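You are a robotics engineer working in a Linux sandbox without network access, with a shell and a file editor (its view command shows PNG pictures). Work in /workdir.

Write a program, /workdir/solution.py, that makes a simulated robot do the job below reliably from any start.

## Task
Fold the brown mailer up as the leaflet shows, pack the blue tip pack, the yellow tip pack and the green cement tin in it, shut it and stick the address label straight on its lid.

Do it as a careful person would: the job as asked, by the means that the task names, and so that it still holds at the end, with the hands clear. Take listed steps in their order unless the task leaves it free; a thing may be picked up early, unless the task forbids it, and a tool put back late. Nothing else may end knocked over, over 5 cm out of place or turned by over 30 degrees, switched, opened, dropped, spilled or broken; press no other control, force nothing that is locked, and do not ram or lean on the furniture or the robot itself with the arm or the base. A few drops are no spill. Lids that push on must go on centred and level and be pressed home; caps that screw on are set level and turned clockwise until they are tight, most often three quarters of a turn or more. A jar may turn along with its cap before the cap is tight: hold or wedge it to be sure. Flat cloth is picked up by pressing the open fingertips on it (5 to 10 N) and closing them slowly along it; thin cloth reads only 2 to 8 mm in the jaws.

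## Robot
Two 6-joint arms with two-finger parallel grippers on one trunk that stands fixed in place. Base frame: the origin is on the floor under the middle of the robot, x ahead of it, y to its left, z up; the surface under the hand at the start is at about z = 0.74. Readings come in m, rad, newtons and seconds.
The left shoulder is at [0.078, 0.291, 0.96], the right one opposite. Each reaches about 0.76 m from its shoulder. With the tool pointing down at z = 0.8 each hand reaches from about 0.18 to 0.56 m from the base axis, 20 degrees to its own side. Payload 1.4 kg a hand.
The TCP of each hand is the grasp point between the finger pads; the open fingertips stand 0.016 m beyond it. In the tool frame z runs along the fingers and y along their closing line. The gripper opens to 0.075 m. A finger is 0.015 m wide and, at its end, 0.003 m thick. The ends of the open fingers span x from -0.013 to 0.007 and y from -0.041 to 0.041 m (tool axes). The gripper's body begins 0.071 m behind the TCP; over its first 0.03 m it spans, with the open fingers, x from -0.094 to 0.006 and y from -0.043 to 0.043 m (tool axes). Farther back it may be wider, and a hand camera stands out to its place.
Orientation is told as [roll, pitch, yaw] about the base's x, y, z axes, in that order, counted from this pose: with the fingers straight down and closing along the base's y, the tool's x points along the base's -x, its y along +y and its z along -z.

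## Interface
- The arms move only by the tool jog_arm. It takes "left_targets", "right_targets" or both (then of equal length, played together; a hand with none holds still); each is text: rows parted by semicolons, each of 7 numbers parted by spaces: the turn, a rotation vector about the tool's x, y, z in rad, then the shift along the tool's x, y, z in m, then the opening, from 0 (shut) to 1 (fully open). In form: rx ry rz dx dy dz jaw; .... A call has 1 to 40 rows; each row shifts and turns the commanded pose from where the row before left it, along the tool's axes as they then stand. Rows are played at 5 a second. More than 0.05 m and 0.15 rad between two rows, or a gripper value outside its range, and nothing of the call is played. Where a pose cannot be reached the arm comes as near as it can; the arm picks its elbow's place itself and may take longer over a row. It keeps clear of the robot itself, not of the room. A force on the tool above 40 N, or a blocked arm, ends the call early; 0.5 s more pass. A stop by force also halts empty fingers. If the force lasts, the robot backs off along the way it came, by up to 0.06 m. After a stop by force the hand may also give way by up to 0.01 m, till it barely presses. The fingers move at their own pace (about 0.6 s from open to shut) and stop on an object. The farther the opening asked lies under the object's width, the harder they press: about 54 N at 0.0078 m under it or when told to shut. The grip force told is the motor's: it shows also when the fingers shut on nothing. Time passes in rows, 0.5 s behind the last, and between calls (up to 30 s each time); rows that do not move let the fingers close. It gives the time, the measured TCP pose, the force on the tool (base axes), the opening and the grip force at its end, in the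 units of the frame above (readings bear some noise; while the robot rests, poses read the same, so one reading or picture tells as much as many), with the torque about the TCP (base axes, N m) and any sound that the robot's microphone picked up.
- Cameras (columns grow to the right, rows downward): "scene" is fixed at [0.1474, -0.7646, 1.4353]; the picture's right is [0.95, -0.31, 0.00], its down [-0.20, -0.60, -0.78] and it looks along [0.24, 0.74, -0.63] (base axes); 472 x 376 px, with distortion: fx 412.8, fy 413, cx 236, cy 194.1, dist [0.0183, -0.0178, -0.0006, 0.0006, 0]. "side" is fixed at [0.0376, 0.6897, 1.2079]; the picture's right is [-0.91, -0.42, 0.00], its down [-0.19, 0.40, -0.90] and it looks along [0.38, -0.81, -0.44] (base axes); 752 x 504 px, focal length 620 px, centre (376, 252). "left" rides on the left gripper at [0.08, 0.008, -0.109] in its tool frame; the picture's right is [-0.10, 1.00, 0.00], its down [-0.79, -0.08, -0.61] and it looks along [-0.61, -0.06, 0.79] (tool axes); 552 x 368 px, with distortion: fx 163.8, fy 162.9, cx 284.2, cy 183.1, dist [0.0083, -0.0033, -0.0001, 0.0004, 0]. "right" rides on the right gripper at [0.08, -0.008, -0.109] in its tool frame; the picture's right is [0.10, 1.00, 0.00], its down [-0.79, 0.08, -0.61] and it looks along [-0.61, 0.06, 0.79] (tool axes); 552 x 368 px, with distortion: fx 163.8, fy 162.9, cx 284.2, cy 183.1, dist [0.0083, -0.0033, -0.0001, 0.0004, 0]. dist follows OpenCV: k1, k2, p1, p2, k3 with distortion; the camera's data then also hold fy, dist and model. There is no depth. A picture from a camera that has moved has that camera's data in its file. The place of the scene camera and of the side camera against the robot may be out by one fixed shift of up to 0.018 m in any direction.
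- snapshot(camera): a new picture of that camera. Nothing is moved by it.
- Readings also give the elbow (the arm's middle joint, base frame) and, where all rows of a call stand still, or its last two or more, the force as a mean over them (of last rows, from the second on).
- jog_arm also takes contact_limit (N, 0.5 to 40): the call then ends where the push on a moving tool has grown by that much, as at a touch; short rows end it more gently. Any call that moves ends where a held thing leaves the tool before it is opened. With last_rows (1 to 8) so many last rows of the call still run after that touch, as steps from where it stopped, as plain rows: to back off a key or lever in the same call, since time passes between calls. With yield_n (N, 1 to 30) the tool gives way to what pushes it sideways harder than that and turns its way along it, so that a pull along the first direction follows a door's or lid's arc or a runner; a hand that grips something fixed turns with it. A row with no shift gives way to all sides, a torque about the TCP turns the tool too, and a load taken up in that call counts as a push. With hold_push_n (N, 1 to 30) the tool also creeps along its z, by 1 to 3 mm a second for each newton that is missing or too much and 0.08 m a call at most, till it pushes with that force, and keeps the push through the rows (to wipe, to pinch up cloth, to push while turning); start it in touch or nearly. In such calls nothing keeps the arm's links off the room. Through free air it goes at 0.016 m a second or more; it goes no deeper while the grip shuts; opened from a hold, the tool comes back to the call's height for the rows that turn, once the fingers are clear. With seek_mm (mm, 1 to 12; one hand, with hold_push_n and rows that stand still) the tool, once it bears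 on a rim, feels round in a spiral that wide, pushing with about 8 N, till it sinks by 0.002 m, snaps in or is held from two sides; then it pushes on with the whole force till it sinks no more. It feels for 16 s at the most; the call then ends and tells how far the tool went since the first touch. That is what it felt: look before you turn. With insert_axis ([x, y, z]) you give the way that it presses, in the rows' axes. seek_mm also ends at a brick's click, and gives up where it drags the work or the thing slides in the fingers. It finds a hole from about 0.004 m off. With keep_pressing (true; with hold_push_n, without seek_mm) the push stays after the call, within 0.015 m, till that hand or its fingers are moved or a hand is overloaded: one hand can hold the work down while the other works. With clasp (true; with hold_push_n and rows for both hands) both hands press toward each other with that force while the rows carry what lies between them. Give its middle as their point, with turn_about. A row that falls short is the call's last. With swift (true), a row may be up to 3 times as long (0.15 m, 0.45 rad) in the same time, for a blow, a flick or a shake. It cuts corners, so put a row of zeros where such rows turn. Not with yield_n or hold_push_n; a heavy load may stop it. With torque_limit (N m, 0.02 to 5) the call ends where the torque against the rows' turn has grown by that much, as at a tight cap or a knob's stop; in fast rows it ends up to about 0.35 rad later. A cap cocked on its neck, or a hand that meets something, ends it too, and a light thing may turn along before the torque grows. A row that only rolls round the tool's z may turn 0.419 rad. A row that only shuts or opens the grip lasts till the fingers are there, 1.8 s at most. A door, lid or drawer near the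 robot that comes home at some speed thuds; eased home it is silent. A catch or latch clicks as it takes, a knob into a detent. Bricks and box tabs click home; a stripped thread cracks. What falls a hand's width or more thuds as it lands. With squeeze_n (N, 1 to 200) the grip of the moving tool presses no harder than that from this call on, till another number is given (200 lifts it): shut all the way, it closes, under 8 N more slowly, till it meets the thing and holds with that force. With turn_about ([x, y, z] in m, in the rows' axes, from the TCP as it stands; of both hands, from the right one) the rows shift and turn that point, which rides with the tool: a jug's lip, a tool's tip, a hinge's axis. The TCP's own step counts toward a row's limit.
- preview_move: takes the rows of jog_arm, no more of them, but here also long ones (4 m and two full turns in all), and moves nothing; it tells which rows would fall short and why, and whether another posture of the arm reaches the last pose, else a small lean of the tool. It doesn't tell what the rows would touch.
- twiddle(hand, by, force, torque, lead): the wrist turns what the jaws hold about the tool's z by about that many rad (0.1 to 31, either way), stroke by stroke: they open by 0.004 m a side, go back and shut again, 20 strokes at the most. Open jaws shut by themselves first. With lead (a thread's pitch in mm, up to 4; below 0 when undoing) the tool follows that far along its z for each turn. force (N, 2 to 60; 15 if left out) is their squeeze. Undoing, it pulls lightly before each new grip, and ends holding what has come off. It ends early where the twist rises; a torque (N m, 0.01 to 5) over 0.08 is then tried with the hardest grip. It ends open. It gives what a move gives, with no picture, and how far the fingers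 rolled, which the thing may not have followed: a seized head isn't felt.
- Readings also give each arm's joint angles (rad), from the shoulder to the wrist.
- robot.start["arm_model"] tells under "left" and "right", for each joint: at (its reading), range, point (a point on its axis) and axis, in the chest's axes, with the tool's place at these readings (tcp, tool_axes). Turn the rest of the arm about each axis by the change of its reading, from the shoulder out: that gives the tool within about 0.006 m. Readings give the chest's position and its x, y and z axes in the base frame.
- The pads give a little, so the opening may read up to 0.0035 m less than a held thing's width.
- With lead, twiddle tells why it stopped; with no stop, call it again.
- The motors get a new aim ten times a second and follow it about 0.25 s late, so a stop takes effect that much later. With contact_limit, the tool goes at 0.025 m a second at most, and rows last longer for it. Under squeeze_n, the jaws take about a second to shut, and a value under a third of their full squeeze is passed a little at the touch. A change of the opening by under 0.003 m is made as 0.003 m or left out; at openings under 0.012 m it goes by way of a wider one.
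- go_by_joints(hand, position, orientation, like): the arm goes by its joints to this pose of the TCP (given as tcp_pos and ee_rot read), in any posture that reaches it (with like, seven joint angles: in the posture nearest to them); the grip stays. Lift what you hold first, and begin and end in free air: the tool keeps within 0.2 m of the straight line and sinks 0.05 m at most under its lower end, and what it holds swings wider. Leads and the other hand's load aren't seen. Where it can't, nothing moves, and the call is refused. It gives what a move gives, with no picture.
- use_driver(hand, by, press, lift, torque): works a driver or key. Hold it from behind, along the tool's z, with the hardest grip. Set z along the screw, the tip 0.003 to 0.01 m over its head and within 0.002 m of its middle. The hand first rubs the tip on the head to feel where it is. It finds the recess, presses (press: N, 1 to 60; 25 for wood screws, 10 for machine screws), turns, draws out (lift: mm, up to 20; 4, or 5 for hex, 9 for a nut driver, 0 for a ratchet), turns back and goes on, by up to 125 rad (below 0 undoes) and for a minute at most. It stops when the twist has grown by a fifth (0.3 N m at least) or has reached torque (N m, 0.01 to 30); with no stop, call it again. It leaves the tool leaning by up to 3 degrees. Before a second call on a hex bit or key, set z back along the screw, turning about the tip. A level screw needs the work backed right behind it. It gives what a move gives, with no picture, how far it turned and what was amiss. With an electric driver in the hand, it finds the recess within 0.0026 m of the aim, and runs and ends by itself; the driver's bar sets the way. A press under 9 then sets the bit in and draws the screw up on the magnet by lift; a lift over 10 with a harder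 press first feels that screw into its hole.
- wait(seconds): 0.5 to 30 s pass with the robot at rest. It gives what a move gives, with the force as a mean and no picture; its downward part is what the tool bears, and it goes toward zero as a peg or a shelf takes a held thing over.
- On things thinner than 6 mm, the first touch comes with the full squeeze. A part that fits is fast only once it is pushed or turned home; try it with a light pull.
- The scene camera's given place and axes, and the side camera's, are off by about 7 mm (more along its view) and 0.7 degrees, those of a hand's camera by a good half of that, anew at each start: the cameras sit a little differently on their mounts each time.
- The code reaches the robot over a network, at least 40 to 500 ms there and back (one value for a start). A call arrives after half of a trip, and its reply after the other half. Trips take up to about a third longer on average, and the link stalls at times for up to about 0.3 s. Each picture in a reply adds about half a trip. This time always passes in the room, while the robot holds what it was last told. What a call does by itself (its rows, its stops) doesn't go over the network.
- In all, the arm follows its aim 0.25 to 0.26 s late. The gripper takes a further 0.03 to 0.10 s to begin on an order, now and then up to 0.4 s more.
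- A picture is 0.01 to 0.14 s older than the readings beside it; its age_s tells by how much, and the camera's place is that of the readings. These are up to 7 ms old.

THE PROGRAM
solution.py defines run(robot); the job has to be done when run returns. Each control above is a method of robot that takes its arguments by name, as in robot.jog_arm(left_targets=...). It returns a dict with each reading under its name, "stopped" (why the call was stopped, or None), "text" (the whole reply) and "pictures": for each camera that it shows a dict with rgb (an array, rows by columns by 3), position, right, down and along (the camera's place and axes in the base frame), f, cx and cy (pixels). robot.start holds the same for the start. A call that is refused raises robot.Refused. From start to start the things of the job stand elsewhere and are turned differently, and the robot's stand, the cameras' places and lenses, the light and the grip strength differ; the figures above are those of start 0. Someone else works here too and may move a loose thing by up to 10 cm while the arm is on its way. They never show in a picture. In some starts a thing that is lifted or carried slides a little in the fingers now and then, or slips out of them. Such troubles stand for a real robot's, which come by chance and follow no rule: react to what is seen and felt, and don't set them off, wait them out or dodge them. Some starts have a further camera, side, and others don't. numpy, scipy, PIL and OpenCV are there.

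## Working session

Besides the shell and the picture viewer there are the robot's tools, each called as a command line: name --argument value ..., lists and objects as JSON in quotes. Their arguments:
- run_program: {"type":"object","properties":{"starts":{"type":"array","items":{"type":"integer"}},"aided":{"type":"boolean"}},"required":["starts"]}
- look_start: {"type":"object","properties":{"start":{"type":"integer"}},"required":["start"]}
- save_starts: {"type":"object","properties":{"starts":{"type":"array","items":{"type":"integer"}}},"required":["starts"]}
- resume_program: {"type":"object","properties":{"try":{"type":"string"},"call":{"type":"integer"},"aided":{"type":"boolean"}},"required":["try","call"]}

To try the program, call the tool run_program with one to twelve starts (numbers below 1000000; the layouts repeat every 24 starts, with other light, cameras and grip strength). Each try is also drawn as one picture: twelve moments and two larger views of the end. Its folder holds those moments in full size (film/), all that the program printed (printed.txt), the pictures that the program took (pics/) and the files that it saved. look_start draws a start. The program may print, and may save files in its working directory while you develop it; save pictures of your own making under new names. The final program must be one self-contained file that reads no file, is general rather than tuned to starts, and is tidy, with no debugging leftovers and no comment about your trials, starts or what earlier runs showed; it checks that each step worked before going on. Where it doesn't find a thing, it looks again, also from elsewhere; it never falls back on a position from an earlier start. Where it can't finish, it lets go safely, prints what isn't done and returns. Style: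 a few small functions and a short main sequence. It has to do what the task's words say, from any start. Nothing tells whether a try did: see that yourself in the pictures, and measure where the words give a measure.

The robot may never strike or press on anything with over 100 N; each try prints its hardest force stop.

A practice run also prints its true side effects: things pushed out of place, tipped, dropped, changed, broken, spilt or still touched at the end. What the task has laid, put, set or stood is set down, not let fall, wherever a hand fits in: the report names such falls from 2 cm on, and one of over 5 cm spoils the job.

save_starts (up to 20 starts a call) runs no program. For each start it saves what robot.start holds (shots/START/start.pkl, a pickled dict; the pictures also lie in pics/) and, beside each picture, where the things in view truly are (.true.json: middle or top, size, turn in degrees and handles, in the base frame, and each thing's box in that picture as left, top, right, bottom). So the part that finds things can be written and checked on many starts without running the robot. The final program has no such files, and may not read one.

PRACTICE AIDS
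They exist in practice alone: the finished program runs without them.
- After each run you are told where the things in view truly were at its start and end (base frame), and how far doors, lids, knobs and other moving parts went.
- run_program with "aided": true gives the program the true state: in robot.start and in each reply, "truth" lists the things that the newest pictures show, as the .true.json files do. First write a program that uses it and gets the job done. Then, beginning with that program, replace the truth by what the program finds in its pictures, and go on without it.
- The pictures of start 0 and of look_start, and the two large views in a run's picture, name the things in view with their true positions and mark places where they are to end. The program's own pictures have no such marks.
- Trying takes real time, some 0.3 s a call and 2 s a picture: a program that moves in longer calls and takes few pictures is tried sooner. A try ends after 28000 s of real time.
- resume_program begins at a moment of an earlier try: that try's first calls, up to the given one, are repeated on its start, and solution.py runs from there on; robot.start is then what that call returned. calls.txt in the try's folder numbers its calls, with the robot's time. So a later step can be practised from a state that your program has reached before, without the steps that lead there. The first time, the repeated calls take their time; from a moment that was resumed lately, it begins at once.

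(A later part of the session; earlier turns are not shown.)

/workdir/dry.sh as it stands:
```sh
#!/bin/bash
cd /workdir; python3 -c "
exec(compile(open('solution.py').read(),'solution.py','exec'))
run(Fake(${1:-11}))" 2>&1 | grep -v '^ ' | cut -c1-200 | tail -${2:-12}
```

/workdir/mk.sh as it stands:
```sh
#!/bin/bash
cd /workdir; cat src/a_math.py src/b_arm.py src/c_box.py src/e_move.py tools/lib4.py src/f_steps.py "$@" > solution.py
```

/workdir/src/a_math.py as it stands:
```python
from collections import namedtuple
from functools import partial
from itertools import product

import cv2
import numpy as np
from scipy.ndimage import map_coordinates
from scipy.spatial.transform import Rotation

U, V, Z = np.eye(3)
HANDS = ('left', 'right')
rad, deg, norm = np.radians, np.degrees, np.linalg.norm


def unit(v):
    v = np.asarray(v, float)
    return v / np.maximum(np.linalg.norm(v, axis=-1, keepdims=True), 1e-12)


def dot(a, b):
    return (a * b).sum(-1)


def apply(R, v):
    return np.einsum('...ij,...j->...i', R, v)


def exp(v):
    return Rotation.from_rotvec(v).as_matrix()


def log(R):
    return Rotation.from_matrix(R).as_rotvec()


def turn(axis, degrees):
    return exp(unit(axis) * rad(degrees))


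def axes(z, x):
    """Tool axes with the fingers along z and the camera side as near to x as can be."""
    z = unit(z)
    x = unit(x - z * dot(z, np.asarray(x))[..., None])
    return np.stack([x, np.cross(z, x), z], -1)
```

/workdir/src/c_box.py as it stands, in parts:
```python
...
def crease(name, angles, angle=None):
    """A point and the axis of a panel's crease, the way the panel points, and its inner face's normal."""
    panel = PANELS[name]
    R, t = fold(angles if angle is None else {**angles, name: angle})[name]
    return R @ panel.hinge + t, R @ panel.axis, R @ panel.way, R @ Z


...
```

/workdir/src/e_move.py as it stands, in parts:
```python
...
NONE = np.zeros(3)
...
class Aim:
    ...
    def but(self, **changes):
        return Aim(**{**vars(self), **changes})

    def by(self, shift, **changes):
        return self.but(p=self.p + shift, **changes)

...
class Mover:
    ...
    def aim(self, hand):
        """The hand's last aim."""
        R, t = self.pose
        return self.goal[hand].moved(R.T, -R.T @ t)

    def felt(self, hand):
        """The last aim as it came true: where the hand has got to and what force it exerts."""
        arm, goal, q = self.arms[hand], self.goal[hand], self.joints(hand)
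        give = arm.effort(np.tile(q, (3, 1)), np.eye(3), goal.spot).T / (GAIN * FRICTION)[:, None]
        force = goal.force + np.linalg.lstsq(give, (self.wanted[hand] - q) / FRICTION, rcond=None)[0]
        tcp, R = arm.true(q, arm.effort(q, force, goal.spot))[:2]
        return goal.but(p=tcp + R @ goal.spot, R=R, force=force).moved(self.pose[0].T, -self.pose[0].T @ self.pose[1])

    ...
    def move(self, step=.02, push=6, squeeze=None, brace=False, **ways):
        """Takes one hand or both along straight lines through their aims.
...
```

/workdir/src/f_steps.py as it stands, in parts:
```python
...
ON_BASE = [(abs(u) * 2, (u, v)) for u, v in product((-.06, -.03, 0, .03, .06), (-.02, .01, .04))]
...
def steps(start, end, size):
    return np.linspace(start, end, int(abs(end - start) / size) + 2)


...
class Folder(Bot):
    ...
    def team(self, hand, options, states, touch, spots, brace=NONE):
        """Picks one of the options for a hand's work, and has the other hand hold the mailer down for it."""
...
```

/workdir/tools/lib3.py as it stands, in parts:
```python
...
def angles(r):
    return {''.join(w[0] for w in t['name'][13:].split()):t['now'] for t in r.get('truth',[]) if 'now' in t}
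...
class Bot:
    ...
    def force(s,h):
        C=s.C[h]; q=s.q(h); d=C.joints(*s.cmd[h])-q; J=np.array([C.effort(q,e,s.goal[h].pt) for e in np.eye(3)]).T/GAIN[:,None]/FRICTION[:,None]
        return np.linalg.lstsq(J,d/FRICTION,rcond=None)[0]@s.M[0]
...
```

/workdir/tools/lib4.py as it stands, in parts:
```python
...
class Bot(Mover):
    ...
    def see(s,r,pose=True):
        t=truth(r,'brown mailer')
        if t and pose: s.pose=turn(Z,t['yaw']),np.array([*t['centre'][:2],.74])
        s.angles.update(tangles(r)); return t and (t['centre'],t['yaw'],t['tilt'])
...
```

run_program --starts '[11]' --aided true

```text
start 11: the program ran to its end; ended at 81 s after 57 calls; force stops 0; side effects: parcel is still touched; picture: runs/049_start11/film.png
truly, at the start (base frame, m): brown mailer middle [0.421, -0.001, 0.741], turned -98.0 degrees; blue tip pack middle [0.369, 0.274, 0.749], turned -116.0 degrees; brown mailer inside top [0.425, -0.001, 0.743], turned -98.0 degrees; yellow tip pack middle [0.551, 0.285, 0.749], turned 166.0 degrees; green cement tin middle [0.632, 0.184, 0.748], turned 66.0 degrees; address label middle [0.54, -0.367, 0.815], turned -99.0 degrees; brown mailer right front ear middle [0.313, -0.107, 0.741], turned to -0.0 degrees (shut 90.0, open 0.0); brown mailer right outer wall middle [0.402, -0.135, 0.741], turned to -0.0 degrees (shut 90.0, open 0.0); brown mailer right wall top middle [0.396, -0.174, 0.741], turned to 0.0 degrees (shut 90.0, open 0.0); brown mailer right inner wall middle [0.391, -0.213, 0.741], turned to 0.0 degrees (shut 90.0, open 0.0); brown mailer front wall middle [0.329, 0.012, 0.741], turned to -0.0 degrees (shut 90.0, open 0.0); brown mailer right back ear middle [0.495, -0.133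, 0.741], turned to 0.0 degrees (shut 90.0, open 0.0); brown mailer back wall middle [0.513, -0.014, 0.741], turned to -0.0 degrees (shut 90.0, open 0.0); brown mailer left front ear middle [0.347, 0.131, 0.741], turned to -0.0 degrees (shut 90.0, open 0.0); brown mailer right lid wing middle [0.587, -0.139, 0.741], turned to 0.0 degrees (shut 90.0, open 0.0); brown mailer left outer wall middle [0.439, 0.133, 0.741], turned to -0.0 degrees (shut 90.0, open 0.0)
truly, at the end (base frame, m): brown mailer middle [0.423, -0.005, 0.741], turned -96.0 degrees; blue tip pack middle [0.369, 0.274, 0.749], turned -116.0 degrees; brown mailer inside top [0.427, -0.006, 0.743], turned -96.0 degrees; yellow tip pack middle [0.551, 0.285, 0.749], turned 166.0 degrees; green cement tin middle [0.632, 0.184, 0.748], turned 66.0 degrees; address label middle [0.54, -0.367, 0.815], turned -99.0 degrees; brown mailer left back ear middle [0.527, 0.105, 0.742], turned to 0.0 degrees (shut 90.0, open 0.0); brown mailer left outer wall middle [0.438, 0.129, 0.742], turned to 0.0 degrees (shut 90.0, open 0.0); brown mailer back wall middle [0.516, -0.015, 0.741], turned to -0.0 degrees (shut 90.0, open 0.0); brown mailer left wall top middle [0.442, 0.169, 0.742], turned to -0.0 degrees (shut 90.0, open 0.0); brown mailer right front ear middle [0.32, -0.115, 0.742], turned to 0.0 degrees (shut 90.0, open 0.0); brown mailer front wall middle [0.331, 0.004, 0.742], turned to -0.0 degrees (shut 90.0, open 0.0); brown mailer left front ear middle [0.345, 0.124, 0.742], turned to 0.0 degrees (shut 90.0, open 0.0); brown mailer right outer wall middle [0.409, -0.139, 0.742], turned to 0.0 degrees (shut 90.0, open 0.0); brown mailer left lid wing middle [0.618, 0.089, 0.742], turned to 0.0 degrees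 (shut 90.0, open 0.0); brown mailer left inner wall middle [0.446, 0.208, 0.742], turned to -0.0 degrees (shut 90.0, open 0.0)
truly, parts that move: brown mailer right front ear turns from 90 (shut) to 0 (open) degrees: -0 at the start, -0.1 to -0 on the way, 0 at the end; brown mailer right outer wall turns from 90 (shut) to 0 (open) degrees: -0 at the start, -0 to -0 on the way, 0 at the end; brown mailer right wall top turns from 90 (shut) to 0 (open) degrees: 0 at the start, 0 to 0.1 on the way, 0.1 at the end; brown mailer right inner wall turns from 90 (shut) to 0 (open) degrees: 0 at the start, 0 to 0 on the way, 0 at the end; brown mailer front wall turns from 90 (shut) to 0 (open) degrees: -0 at the start, -0.4 to -0 on the way, -0 at the end; brown mailer right back ear turns from 90 (shut) to 0 (open) degrees: 0 at the start, 0 to 0 on the way, 0 at the end; brown mailer back wall turns from 90 (shut) to 0 (open) degrees: -0 at the start, -0 to 0.2 on the way, -0 at the end; brown mailer left front ear turns from 90 (shut) to 0 (open) degrees: -0 at the start, -0.1 to -0 on the way, 0 at the end
team right [-40, 100, 3] -14 [ 0.7  0.1 -0.7] [0.333 0.026 0.071 0.018] [0.878 0.02  0.305 0.017] 0.039 0.041
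pry base (-0.07, -1, 0)
pried r [62, -50, 100] d[-8, 43, -8] F[0.0, -0.3, 0.4]
  ([0.423, -0.005, 0.742], -96.0, 0)
  ([0.423, -0.005, 0.742], -96.0, 0)
CK a 10
team right [-40, 100, 3] -14 [ 0.7  0.1 -0.7] [0.877 0.026 0.043 0.033] [0.878 0.021 0.306 0.018] 0.05 0.041
bend (-0.05, -1, -12)
step 9 r [50, -120, 10] d[0, 0, -2] F[-0.1, -0.1, 0.6]
step 17 r [46, -111, 40] d[-4, 2, 1] F[0.2, -0.1, 0.1]
step 26 r [49, -103, 63] d[-1, -1, -1] F[0.4, -0.1, 0.7]
step 35 r [51, -85, 89] d[1, 1, 0] F[0.3, -0.4, 1.0]
step 43 r [51, -66, 113] d[1, 2, 2] F[-0.3, 0.3, 0.1]
step 52 r [49, -45, 130] d[-1, 1, 0] F[-0.1, 0.3, 0.2]
 follow 52 r [49, -45, 130] d[-1, 1, 0] F[-0.1, 0.3, 0.2]
pinch 0.0
  ([0.423, -0.005, 0.742], -96.0, 0)
step 14 r [45, -53, 125] d[0, 0, 0] F[-0.1, -0.0, -0.1]
step 29 r [45, -60, 115] d[0, 0, 0] F[-0.0, -0.1, -0.3]
step 43 r [45, -65, 104] d[1, -1, 0] F[-0.0, -0.0, -0.3]
step 57 r [45, -68, 93] d[1, 0, -1] F[-0.1, -0.0, -0.2]
step 71 r [44, -70, 80] d[0, -2, 0] F[0.1, 0.1, -0.3]
step 86 r [46, -69, 67] d[2, 0, 0] F[-0.1, -0.0, -0.3]
step 100 r [44, -65, 53] d[0, 0, -1] F[-0.1, 0.1, -0.1]
 follow 100 r [44, -65, 53] d[0, 0, -1] F[-0.1, 0.1, -0.1]
  ([0.423, -0.005, 0.742], -96.0, 0)
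  ([0.423, -0.005, 0.742], -96.0, 0)
CK b 32
team right [-60, 40, 3] -20 [ 0.6 -0.3 -0.7] [0.51  0.009 0.025 0.011] [0.266 0.021 0.25  0.011] 0.03 0.077
overbend front (-0.07, -1, -24)
 follow 176 r [70, 0, 8] d[0, -2, 1] F[0.2, -0.2, 0.5]
  ([0.423, -0.005, 0.741], -96.0, 0)
  ([0.423, -0.005, 0.741], -96.0, 0)
CK c 57
```

```bash
cd /workdir && cat > exp/e29.py <<'E'


def run(robot):
    b=Folder(robot,11); name='front'; h='right'; out=-V; b.trace=lambda *a:0
    pads=b.pads(name,[(0,-.05)],9); b.team(h,[(c,[p(0,l,jaw=.04).but(force=6*V) for l in(-12,24)]) for c,p in pads],[{}],[name],ON_BASE,4*out)
    def ang():
        if b.dry: return 0
        r=b.robot.snapshot(camera='right'); b.see(r); a=b.angles.get('front',-9); b.angles={}; return a
    for lean,tilt,push,seat in [(12,0,6,3),(3,0,6,3),(-4,0,6,3),(-10,0,6,3),(22,0,6,3),(12,0,6,10),(3,0,6,10),(-4,0,6,10),(12,-15,6,3),(3,-15,6,3),(-4,-15,6,3),(3,10,6,3),(3,0,4,3),(12,0,6,3)]:
        pad=partial(pad_on,name,{},-.05,-1,tilt); start=pad(0,lean,jaw=.04)
        def at(a):
            way,face=crease(name,{},a)[2:]; return pad(a,lean-.7*a,jaw=.04).by(floor,force=-push*way+.25*face*a)
        try:
            b.move(right=[b.aim(h).but(force=NONE).by(Z*.01),start.by(out*.01+Z*.02),start.by(out*.006+Z*.004),start.by(out*.005,force=-3*Z)],step=.012,push=1.5)
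            floor=Z*b.felt(h).p[2]
            ramp=(.004,1,1.5),(.002,2,1),(0,2.5,1),(0,2.5,seat),(0,push,seat)
            b.move(right=[start.by(floor+out*d,force=-p*out-dn*Z) for d,p,dn in ramp],push=1,brace=True)
            f=b.felt(h); s='floor %.1f seat v%.1f z%.1f'%(floor[2]*1e3,f.p[1]*1e3,f.p[2]*1e3); a0=0
            for a in 4,8,10,12,14:
                b.move(right=[at(x) for x in steps(a0,a,2)],push=1.5,brace=True); a0=a; f=b.felt(h)
                if norm(f.force)<2: s+=' SLIP %d'%a; break
                if a in(4,8,14): t=ang(); s+=' | %.1f off %.1f F%.1f/%.1f'%(t,(f.p[2]-.0715*np.sin(rad(t)))*1e3,*f.force[1:])
            else: b.move(right=[at(8),at(2),start.by(out*.006+Z*.002)],push=1.5,brace=True)
            print(lean,tilt,push,seat,s)
        except Failed as e: print(lean,tilt,e); break
E
./mk.sh exp/e29.py; ./dry.sh 11 2
```

```text
3 0 4 3 floor 0.0 seat v-127.8 z0.0 | 0.0 off 5.0 F4.1/0.7 | 0.0 off 10.0 F4.2/1.4 | 0.0 off 17.4 F4.7/2.4
12 0 6 3 floor 0.0 seat v-127.8 z-0.0 | 0.0 off 5.0 F6.1/0.6 | 0.0 off 10.0 F6.2/1.1 | 0.0 off 17.3 F6.7/1.9
```

run_program --starts '[11]' --aided true

```text
start 11: the program ran to its end; ended at 10 s after 3 calls; force stops 0; side effects: parcel is still touched; picture: runs/050_start11/film.png
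truly, at the start (base frame, m): brown mailer middle [0.421, -0.001, 0.741], turned -98.0 degrees; blue tip pack middle [0.369, 0.274, 0.749], turned -116.0 degrees; brown mailer inside top [0.425, -0.001, 0.743], turned -98.0 degrees; yellow tip pack middle [0.551, 0.285, 0.749], turned 166.0 degrees; green cement tin middle [0.632, 0.184, 0.748], turned 66.0 degrees; address label middle [0.54, -0.367, 0.815], turned -99.0 degrees; brown mailer right front ear middle [0.313, -0.107, 0.741], turned to -0.0 degrees (shut 90.0, open 0.0); brown mailer right outer wall middle [0.402, -0.135, 0.741], turned to -0.0 degrees (shut 90.0, open 0.0); brown mailer right wall top middle [0.396, -0.174, 0.741], turned to 0.0 degrees (shut 90.0, open 0.0); brown mailer right inner wall middle [0.391, -0.213, 0.741], turned to 0.0 degrees (shut 90.0, open 0.0); brown mailer front wall middle [0.329, 0.012, 0.741], turned to -0.0 degrees (shut 90.0, open 0.0); brown mailer right back ear middle [0.495, -0.133, 0.741], turned to 0.0 degrees (shut 90.0, open 0.0); brown mailer back wall middle [0.513, -0.014, 0.741], turned to -0.0 degrees (shut 90.0, open 0.0); brown mailer left front ear middle [0.347, 0.131, 0.741], turned to -0.0 degrees (shut 90.0, open 0.0); brown mailer right lid wing middle [0.587, -0.139, 0.741], turned to 0.0 degrees (shut 90.0, open 0.0); brown mailer left outer wall middle [0.439, 0.133, 0.741], turned to -0.0 degrees (shut 90.0, open 0.0)
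truly, at the end (base frame, m): brown mailer middle [0.421, -0.001, 0.741], turned -98.0 degrees; blue tip pack middle [0.369, 0.274, 0.749], turned -116.0 degrees; brown mailer inside top [0.425, -0.001, 0.743], turned -98.0 degrees; yellow tip pack middle [0.551, 0.285, 0.749], turned 166.0 degrees; green cement tin middle [0.632, 0.184, 0.748], turned 66.0 degrees; address label middle [0.54, -0.367, 0.815], turned -99.0 degrees; brown mailer back wall middle [0.513, -0.014, 0.741], turned to 0.0 degrees (shut 90.0, open 0.0); brown mailer front wall middle [0.329, 0.012, 0.741], turned to 0.0 degrees (shut 90.0, open 0.0); brown mailer left outer wall middle [0.439, 0.133, 0.741], turned to 0.0 degrees (shut 90.0, open 0.0); brown mailer right front ear middle [0.313, -0.107, 0.742], turned to -0.0 degrees (shut 90.0, open 0.0); brown mailer left back ear middle [0.528, 0.105, 0.741], turned to 0.0 degrees (shut 90.0, open 0.0); brown mailer left front ear middle [0.347, 0.131, 0.741], turned to 0.0 degrees (shut 90.0, open 0.0); brown mailer left wall top middle [0.445, 0.172, 0.741], turned to -0.0 degrees (shut 90.0, open 0.0); brown mailer right outer wall middle [0.402, -0.135, 0.741], turned to 0.0 degrees (shut 90.0, open 0.0); brown mailer right back ear middle [0.495, -0.133, 0.741], turned to 0.0 degrees (shut 90.0, open 0.0); brown mailer right wall top middle [0.396, -0.174, 0.741], turned to -0.0 degrees (shut 90.0, open 0.0)
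truly, parts that move: brown mailer right front ear turns from 90 (shut) to 0 (open) degrees: -0 at the start, -0 to -0 on the way, -0 at the end; brown mailer right outer wall turns from 90 (shut) to 0 (open) degrees: -0 at the start, -0 to -0 on the way, 0 at the end; brown mailer right wall top turns from 90 (shut) to 0 (open) degrees: 0 at the start, 0 to 0 on the way, -0 at the end; brown mailer right inner wall turns from 90 (shut) to 0 (open) degrees: 0 at the start, 0 to 0 on the way, 0 at the end; brown mailer front wall turns from 90 (shut) to 0 (open) degrees: -0 at the start, -0 to -0 on the way, 0 at the end; brown mailer right back ear turns from 90 (shut) to 0 (open) degrees: 0 at the start, 0 to 0 on the way, 0 at the end; brown mailer back wall turns from 90 (shut) to 0 (open) degrees: -0 at the start, -0 to -0 on the way, 0 at the end; brown mailer left front ear turns from 90 (shut) to 0 (open) degrees: -0 at the start, -0 to -0 on the way, 0 at the end
NOTE 3 right hand out of reach, approached as far as the arm can: row 13 (row 13: the arm would meet the other arm; short by 0.012 m and 0.087 rad)
12 0 a move was cut short: out of reach
```

```bash
cd /workdir && ls exp src tools && cat mk.sh dry.sh
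```

```text
exp:
e1.py
e10.py
e11.py
e12.py
e13.py
e14.py
e15.py
e16.py
e17.py
e18.py
e19.py
e2.py
e20.py
e21.py
e22.py
e23.py
e24.py
e25.py
e26.py
e27.py
e28.py
e29.py
e3.py
e4.py
e5.py
e6.py
e7.py
e8.py
e9.py
prim.py
ratchet.py

src:
a_math.py
b_arm.py
c_box.py
e_move.py
f_steps.py

tools:
avg.py
ba.py
body.py
cal11.py
cam.py
errm.py
errm2.py
errm3.py
errm4.py
errm5.py
fit1.py
g1.py
g2.py
kin.py
layouts.py
lib0.py
lib1.py
lib2.py
lib3.py
lib4.py
mont.py
pr.py
pr2.py
pr3.py
pr4.py
rect.py
trk.py
#!/bin/bash
cd /workdir; cat src/a_math.py src/b_arm.py src/c_box.py src/e_move.py tools/lib4.py src/f_steps.py "$@" > solution.py
#!/bin/bash
cd /workdir; python3 -c "
exec(compile(open('solution.py').read(),'solution.py','exec'))
run(Fake(${1:-11}))" 2>&1 | grep -v '^ ' | cut -c1-200 | tail -${2:-12}
```

```bash
cd /workdir && cat src/a_math.py src/b_arm.py src/c_box.py
```

```text
from collections import namedtuple
from functools import partial
from itertools import product

import cv2
import numpy as np
from scipy.ndimage import map_coordinates
from scipy.spatial.transform import Rotation

U, V, Z = np.eye(3)
HANDS = ('left', 'right')
rad, deg, norm = np.radians, np.degrees, np.linalg.norm


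def unit(v):
    v = np.asarray(v, float)
    return v / np.maximum(np.linalg.norm(v, axis=-1, keepdims=True), 1e-12)


def dot(a, b):
    return (a * b).sum(-1)


def apply(R, v):
    return np.einsum('...ij,...j->...i', R, v)


def exp(v):
    return Rotation.from_rotvec(v).as_matrix()


def log(R):
    return Rotation.from_matrix(R).as_rotvec()


def turn(axis, degrees):
    return exp(unit(axis) * rad(degrees))


def axes(z, x):
    """Tool axes with the fingers along z and the camera side as near to x as can be."""
    z = unit(z)
    x = unit(x - z * dot(z, np.asarray(x))[..., None])
    return np.stack([x, np.cross(z, x), z], -1)


# ---------------------------------------------------------------- the arms

JOINTS = [0, 1, 3, 4, 5, 6]
GAIN = np.array([80, 80, 80, 10, 10, 10.])
LAG = np.array([.148, .148, .148, .162, .162, .162])
FRICTION = np.array([2.5, 4.5, 4, 3, 2.5, 4]) * 1e-3
SAG = rad([.05, .05, .02, .29, .6, 0])
SHOULDER, UPPER, FORE, CRANK, DROP = .02, .264, .2523, .2404, .074
WRIST = np.array([-.044, 0, -.1663])
TIP = np.array([0, 0, .016])
OPEN = .075


def balls_along(a, b, r, n):
    return [(*p, r) for p in np.linspace(a, b, n)]


def hand_balls():
    """Spheres that fill the shut hand, in tool axes, and the way each one goes as the jaws open."""
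    finger = [(-.003, .0015, .013, .003), (.003, .0015, .013, .003), (.002, .002, .005, .004), (-.008, .002, .005, .004)]
    finger += balls_along((.001, .003, -.005), (-.018, .003, -.005), .005, 3)
    finger += balls_along((-.001, .005, -.018), (-.029, .005, -.018), .007, 3)
    finger += balls_along((-.005, .009, -.036), (-.048, .009, -.038), .011, 4)
    finger += balls_along((-.009, .015, -.058), (-.08, .015, -.058), .015, 4)
    body = [b for y in (-.03, 0, .03) for b in balls_along((-.012, y, -.078), (-.076, y, -.078), .018, 3)]
    body += balls_along((-.044, 0, -.105), (-.044, 0, -.166), .031, 3)
    body += balls_along((0, 0, -.125), (.055, 0, -.125), .01, 4) + [(.085, 0, -.117, .02)]
    balls = np.vstack([finger, np.array(finger) * [1, -1, 1, 1], body])
    return balls, np.repeat([.5, -.5, 0], [len(finger), len(finger), len(body)])


HAND, SPREAD = hand_balls()


class Arm:
    """Closed-form kinematics. error holds six joint offsets, then the mount's shift and turn."""

    def __init__(self, model, chest, error):
        self.side = np.sign(model['point'][0][1])
        self.foot = np.array([*model['point'][0][:2], model['point'][1][2]]) + chest
        self.low, self.high = np.array(model['range'])[JOINTS].T
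        self.error = error

    def chain(self, q):
        """TCP, tool axes, joint points and joint axes of the nominal arm."""
        q = np.moveaxis(np.asarray(q), -1, 0)[..., None]
        out = U * np.cos(q[0]) - V * self.side * np.sin(q[0])
        across = np.cross(Z, out)
        way = lambda angle: out * np.sin(angle) + Z * np.cos(angle)
        pitch = q[1] + q[2] + q[3]
        shoulder = self.foot + SHOULDER * out
        elbow = shoulder + UPPER * way(q[1])
        knuckle = elbow + FORE * way(q[1] + q[2] - CRANK)
        wrist = knuckle + DROP * way(pitch)
        swing = way(pitch - np.pi / 2)
        z = way(pitch) * np.sin(q[4]) - across * self.side * np.cos(q[4])
        x = -swing * np.cos(q[5]) + np.cross(z, swing) * self.side * np.sin(q[5])
        R = np.stack([x, np.cross(z, x), z], -1)
        points = np.stack([self.foot + 0 * out, shoulder, elbow, knuckle, wrist, wrist], -2)
        spins = np.stack([0 * out - Z * self.side, across, across, across, swing * self.side, -z * self.side], -2)
        return wrist - R @ WRIST, R, points, spins

    def joints(self, tcp, R):
        """Nominal joint angles for a pose; out of reach, the elbow's angle is below its range."""
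        wrist = tcp + R @ WRIST - self.foot
        out = unit(wrist * [1, 1, 0])
        z = R[..., 2]
        pitch = np.arctan2(-dot(z, out), -z[..., 2]) + np.pi
        r = dot(wrist, out) - SHOULDER - DROP * np.sin(pitch)
        h = wrist[..., 2] - DROP * np.cos(pitch)
        c = (r * r + h * h - UPPER ** 2 - FORE ** 2) / (2 * UPPER * FORE)
        bend = np.arccos(np.clip(c, -1, 1))
        q1 = np.arctan2(r, h) - np.arctan2(FORE * np.sin(bend), UPPER + FORE * np.cos(bend))
        swing = -out * np.cos(pitch)[..., None] + Z * np.sin(pitch)[..., None]
        return np.stack([-self.side * np.arctan2(out[..., 1], out[..., 0]), q1,
                         bend + CRANK - 10 * np.maximum(c - 1, 0), pitch - q1 - bend - CRANK,
                         np.arccos(np.clip(-self.side * dot(z, np.cross(Z, out)), -1, 1)),
                         np.arctan2(self.side * dot(R[..., 0], np.cross(z, swing)), -dot(R[..., 0], swing))], -1)

    def slack(self, q):
        """How far the joints are from their ends and from a stretched elbow."""
        return np.minimum(np.minimum(q - self.low, self.high - q).min(-1), q[..., 2] - CRANK - .15)

    def effort(self, q, force, point=TIP):
        """Joint torques that put a force on the work at a point of the tool."""
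        tcp, R, points, spins = self.chain(q)
        return dot(np.cross(spins, (tcp + apply(R, point))[..., None, :] - points), np.asarray(force)[..., None, :])

    def sag(self, q, effort=0):
        """How far the links stand from their readings, by offsets and under load."""
        tcp, R, points, spins = self.chain(q)
        middles = np.stack([points[..., 1:3, :].mean(-2), points[..., 2:4, :].mean(-2), points[..., 4, :],
                            tcp + R @ [-.03, 0, -.09]], -2)
        borne = np.array([[12, 10, 8, 8], [12, 10, 8, 8], [0, 10, 8, 8], [0, 0, 8, 8], [0, 0, 0, 8], [0, 0, 0, 8]])
        load = dot(np.cross(borne @ middles - borne.sum(1)[:, None] * points, -Z), spins) - effort
        return self.error[:6] + SAG * load + np.tanh(load / .1) * [0, 0, 0, .0024, 0, 0]

    def true(self, q, effort=0):
        """The chain as it truly stands at these readings."""
        tcp, R, points, spins = self.chain(q + self.sag(q, effort))
        B = exp(self.error[9:12])
        place = lambda p: (p - self.foot) @ B.T + self.foot + self.error[6:9]
        return place(tcp), B @ R, place(points), spins @ B.T

    def readings(self, tcp, R, force=np.zeros(3), point=TIP):
        """Readings at which the tool truly has this pose, and the torques for the force."""
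        B = exp(self.error[9:12])
        q = self.joints((tcp - self.foot - self.error[6:9]) @ B + self.foot, B.T @ R)
        effort = self.effort(q, force, point)
        return q - self.sag(q, effort), effort

    def balls(self, q, jaw):
        """Spheres that fill hand and arm: centres and radii."""
        tcp, R, points, spins = self.true(q)
        hand = HAND[:, :3] + SPREAD[:, None] * V * np.asarray(jaw)[..., None, None]
        shoulder, elbow, knuckle, wrist = (points[..., k, :] for k in (1, 2, 3, 4))
        swing, down = spins[..., 4, :] * self.side, unit(wrist - knuckle)
        crook = elbow + np.cross(unit(knuckle - elbow), .045 * spins[..., 2, :]) - .018 * self.side * spins[..., 2, :]
        arm = [wrist - .072 * swing, wrist - .035 * swing, wrist + .035 * swing, wrist + .07 * swing + .022 * down,
               wrist + .07 * swing - .015 * down, knuckle + .015 * down]
        arm += [crook + (knuckle - crook) * k for k in np.linspace(.12, .84, 6)]
        arm += [shoulder + (elbow - shoulder) * k for k in np.linspace(.25, 1, 4)]
        centres = np.concatenate([tcp[..., None, :] + hand @ np.swapaxes(R, -1, -2), np.stack(arm, -2)], -2)
        return centres, np.r_[HAND[:, 3], .032, .032, .032, .028, .028, .05, .068, .066, .056, .049, .046, .042, [.045] * 4]


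def bearable(effort):
    """The share of these joint torques that can be asked for before an arm counts as blocked."""
    return 1 / np.maximum(abs(effort / GAIN / LAG).max(-1), 1)


def gap_between(a, b):
    """Least distance between two sets of spheres."""
    d = dot(a[0], a[0])[..., :, None] + dot(b[0], b[0])[..., None, :] - 2 * a[0] @ np.swapaxes(b[0], -1, -2)
    return (np.sqrt(np.maximum(d, 0)) - a[1][:, None] - b[1]).min((-1, -2))
# ---------------------------------------------------------------- the mailer

TABLE, CARD = .74, .003
SIDES = {'left': -1, 'right': 1}


def mirrored(half):
    return half + [(-u, v) for u, v in half[::-1]]


def blank():
    """Every panel of the flat blank: parent, a point of its crease, the way it points, and its outline."""
    ear = [(.095, .062), (.1478, .062), (.1478, .1118), (.1238, .1254), (.095, .1278)]
    wing = [(.087, .1305), (.095, .1305), (.1211, .145), (.137, .1598), (.1515, .1786), (.1515, .2104), (.087, .2333)]
    panels = {
        'base': (None, (0, .0563), -V, mirrored([(.0982, -.0563), (.0982, .0563)])),
        'front': ('base', (0, -.0563), -V, mirrored([(.095, -.1278), (.095, -.0563)])),
        'back': (None, (0, .0563), V, mirrored([(.095, .0563), (.095, .1298)])),
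        'lid': ('back', (0, .1298), V, mirrored([(.087, .1298), (.087, .2388)])),
        'tuck': ('lid', (0, .2388), V, mirrored([(.083, .2388), (.0828, .2885), (.0784, .2978), (.0684, .3065)]))}
    for side, s in SIDES.items():
        for name, parent, hinge, outline in [
                ('front ear', 'front', (.095, -.095), [(u, -v) for u, v in ear[::-1]]),
                ('back ear', 'back', (.095, .095), ear), ('wing', 'lid', (.087, .185), wing),
                ('outer', 'base', (.0982, 0), [(.0982, -.0582), (.1712, -.0582), (.1712, .0582), (.0982, .0582)]),
                ('top', side + ' outer', (.1712, 0), [(.1712, -.056), (.178, -.0541), (.178, .0541), (.1712, .056)]),
                ('inner', side + ' top', (.178, 0), [(.178, -.0541), (.25, -.051), (.25, .051), (.178, .0541)])]:
            panels[f'{side} {name}'] = (parent, (s * hinge[0], hinge[1]), s * U, [(s * u, v) for u, v in outline[::s]])
    return {name: Panel(*spec) for name, spec in panels.items()}


class Panel:
    def __init__(self, parent, hinge, way, outline):
        self.parent, self.way, self.axis = parent, way, np.cross(way, Z)
        self.hinge = np.array([*hinge, CARD / 2])
        self.outline = np.c_[outline, np.full(len(outline), CARD / 2)]
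        self.normals = unit(np.cross(np.roll(self.outline, -1, 0) - self.outline, Z))
        self.length = dot(self.outline - self.hinge, way).max()

    def reach(self):
        """From the crease straight on to the edge of the blank."""
        return self.length + sum(p.reach() for p in PANELS.values() if PANELS.get(p.parent) is self and p.way @ self.way > .9)


PANELS = blank()


def fold(angles):
    """Turn and shift that carry each panel from the flat blank to its place, for crease angles in degrees."""
    frames = {}
    for name, panel in PANELS.items():
        R, t = frames.get(panel.parent, (np.eye(3), np.zeros(3)))
        T = turn(panel.axis, angles.get(name, 0))
        frames[name] = R @ T, t + R @ (panel.hinge - T @ panel.hinge)
    return frames


def crease(name, angles, angle=None):
    """A point and the axis of a panel's crease, the way the panel points, and its inner face's normal."""
    panel = PANELS[name]
    R, t = fold(angles if angle is None else {**angles, name: angle})[name]
    return R @ panel.hinge + t, R @ panel.axis, R @ panel.way, R @ Z


def card_gaps(centres, radii, angles):
    """Distance of spheres, given in the mailer's frame, from each panel that stands off the table."""
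    gaps = {}
    for name, (R, t) in fold(angles).items():
        panel, p = PANELS[name], (centres - t) @ R
        if (panel.outline @ R[2] + t[2]).max() > 3 * CARD:
            beside = np.maximum((p @ panel.normals.T - dot(panel.outline, panel.normals)).max(-1), 0)
            gaps[name] = np.hypot(beside, p[..., 2] - CARD / 2) - radii - CARD / 2
    return gaps
```

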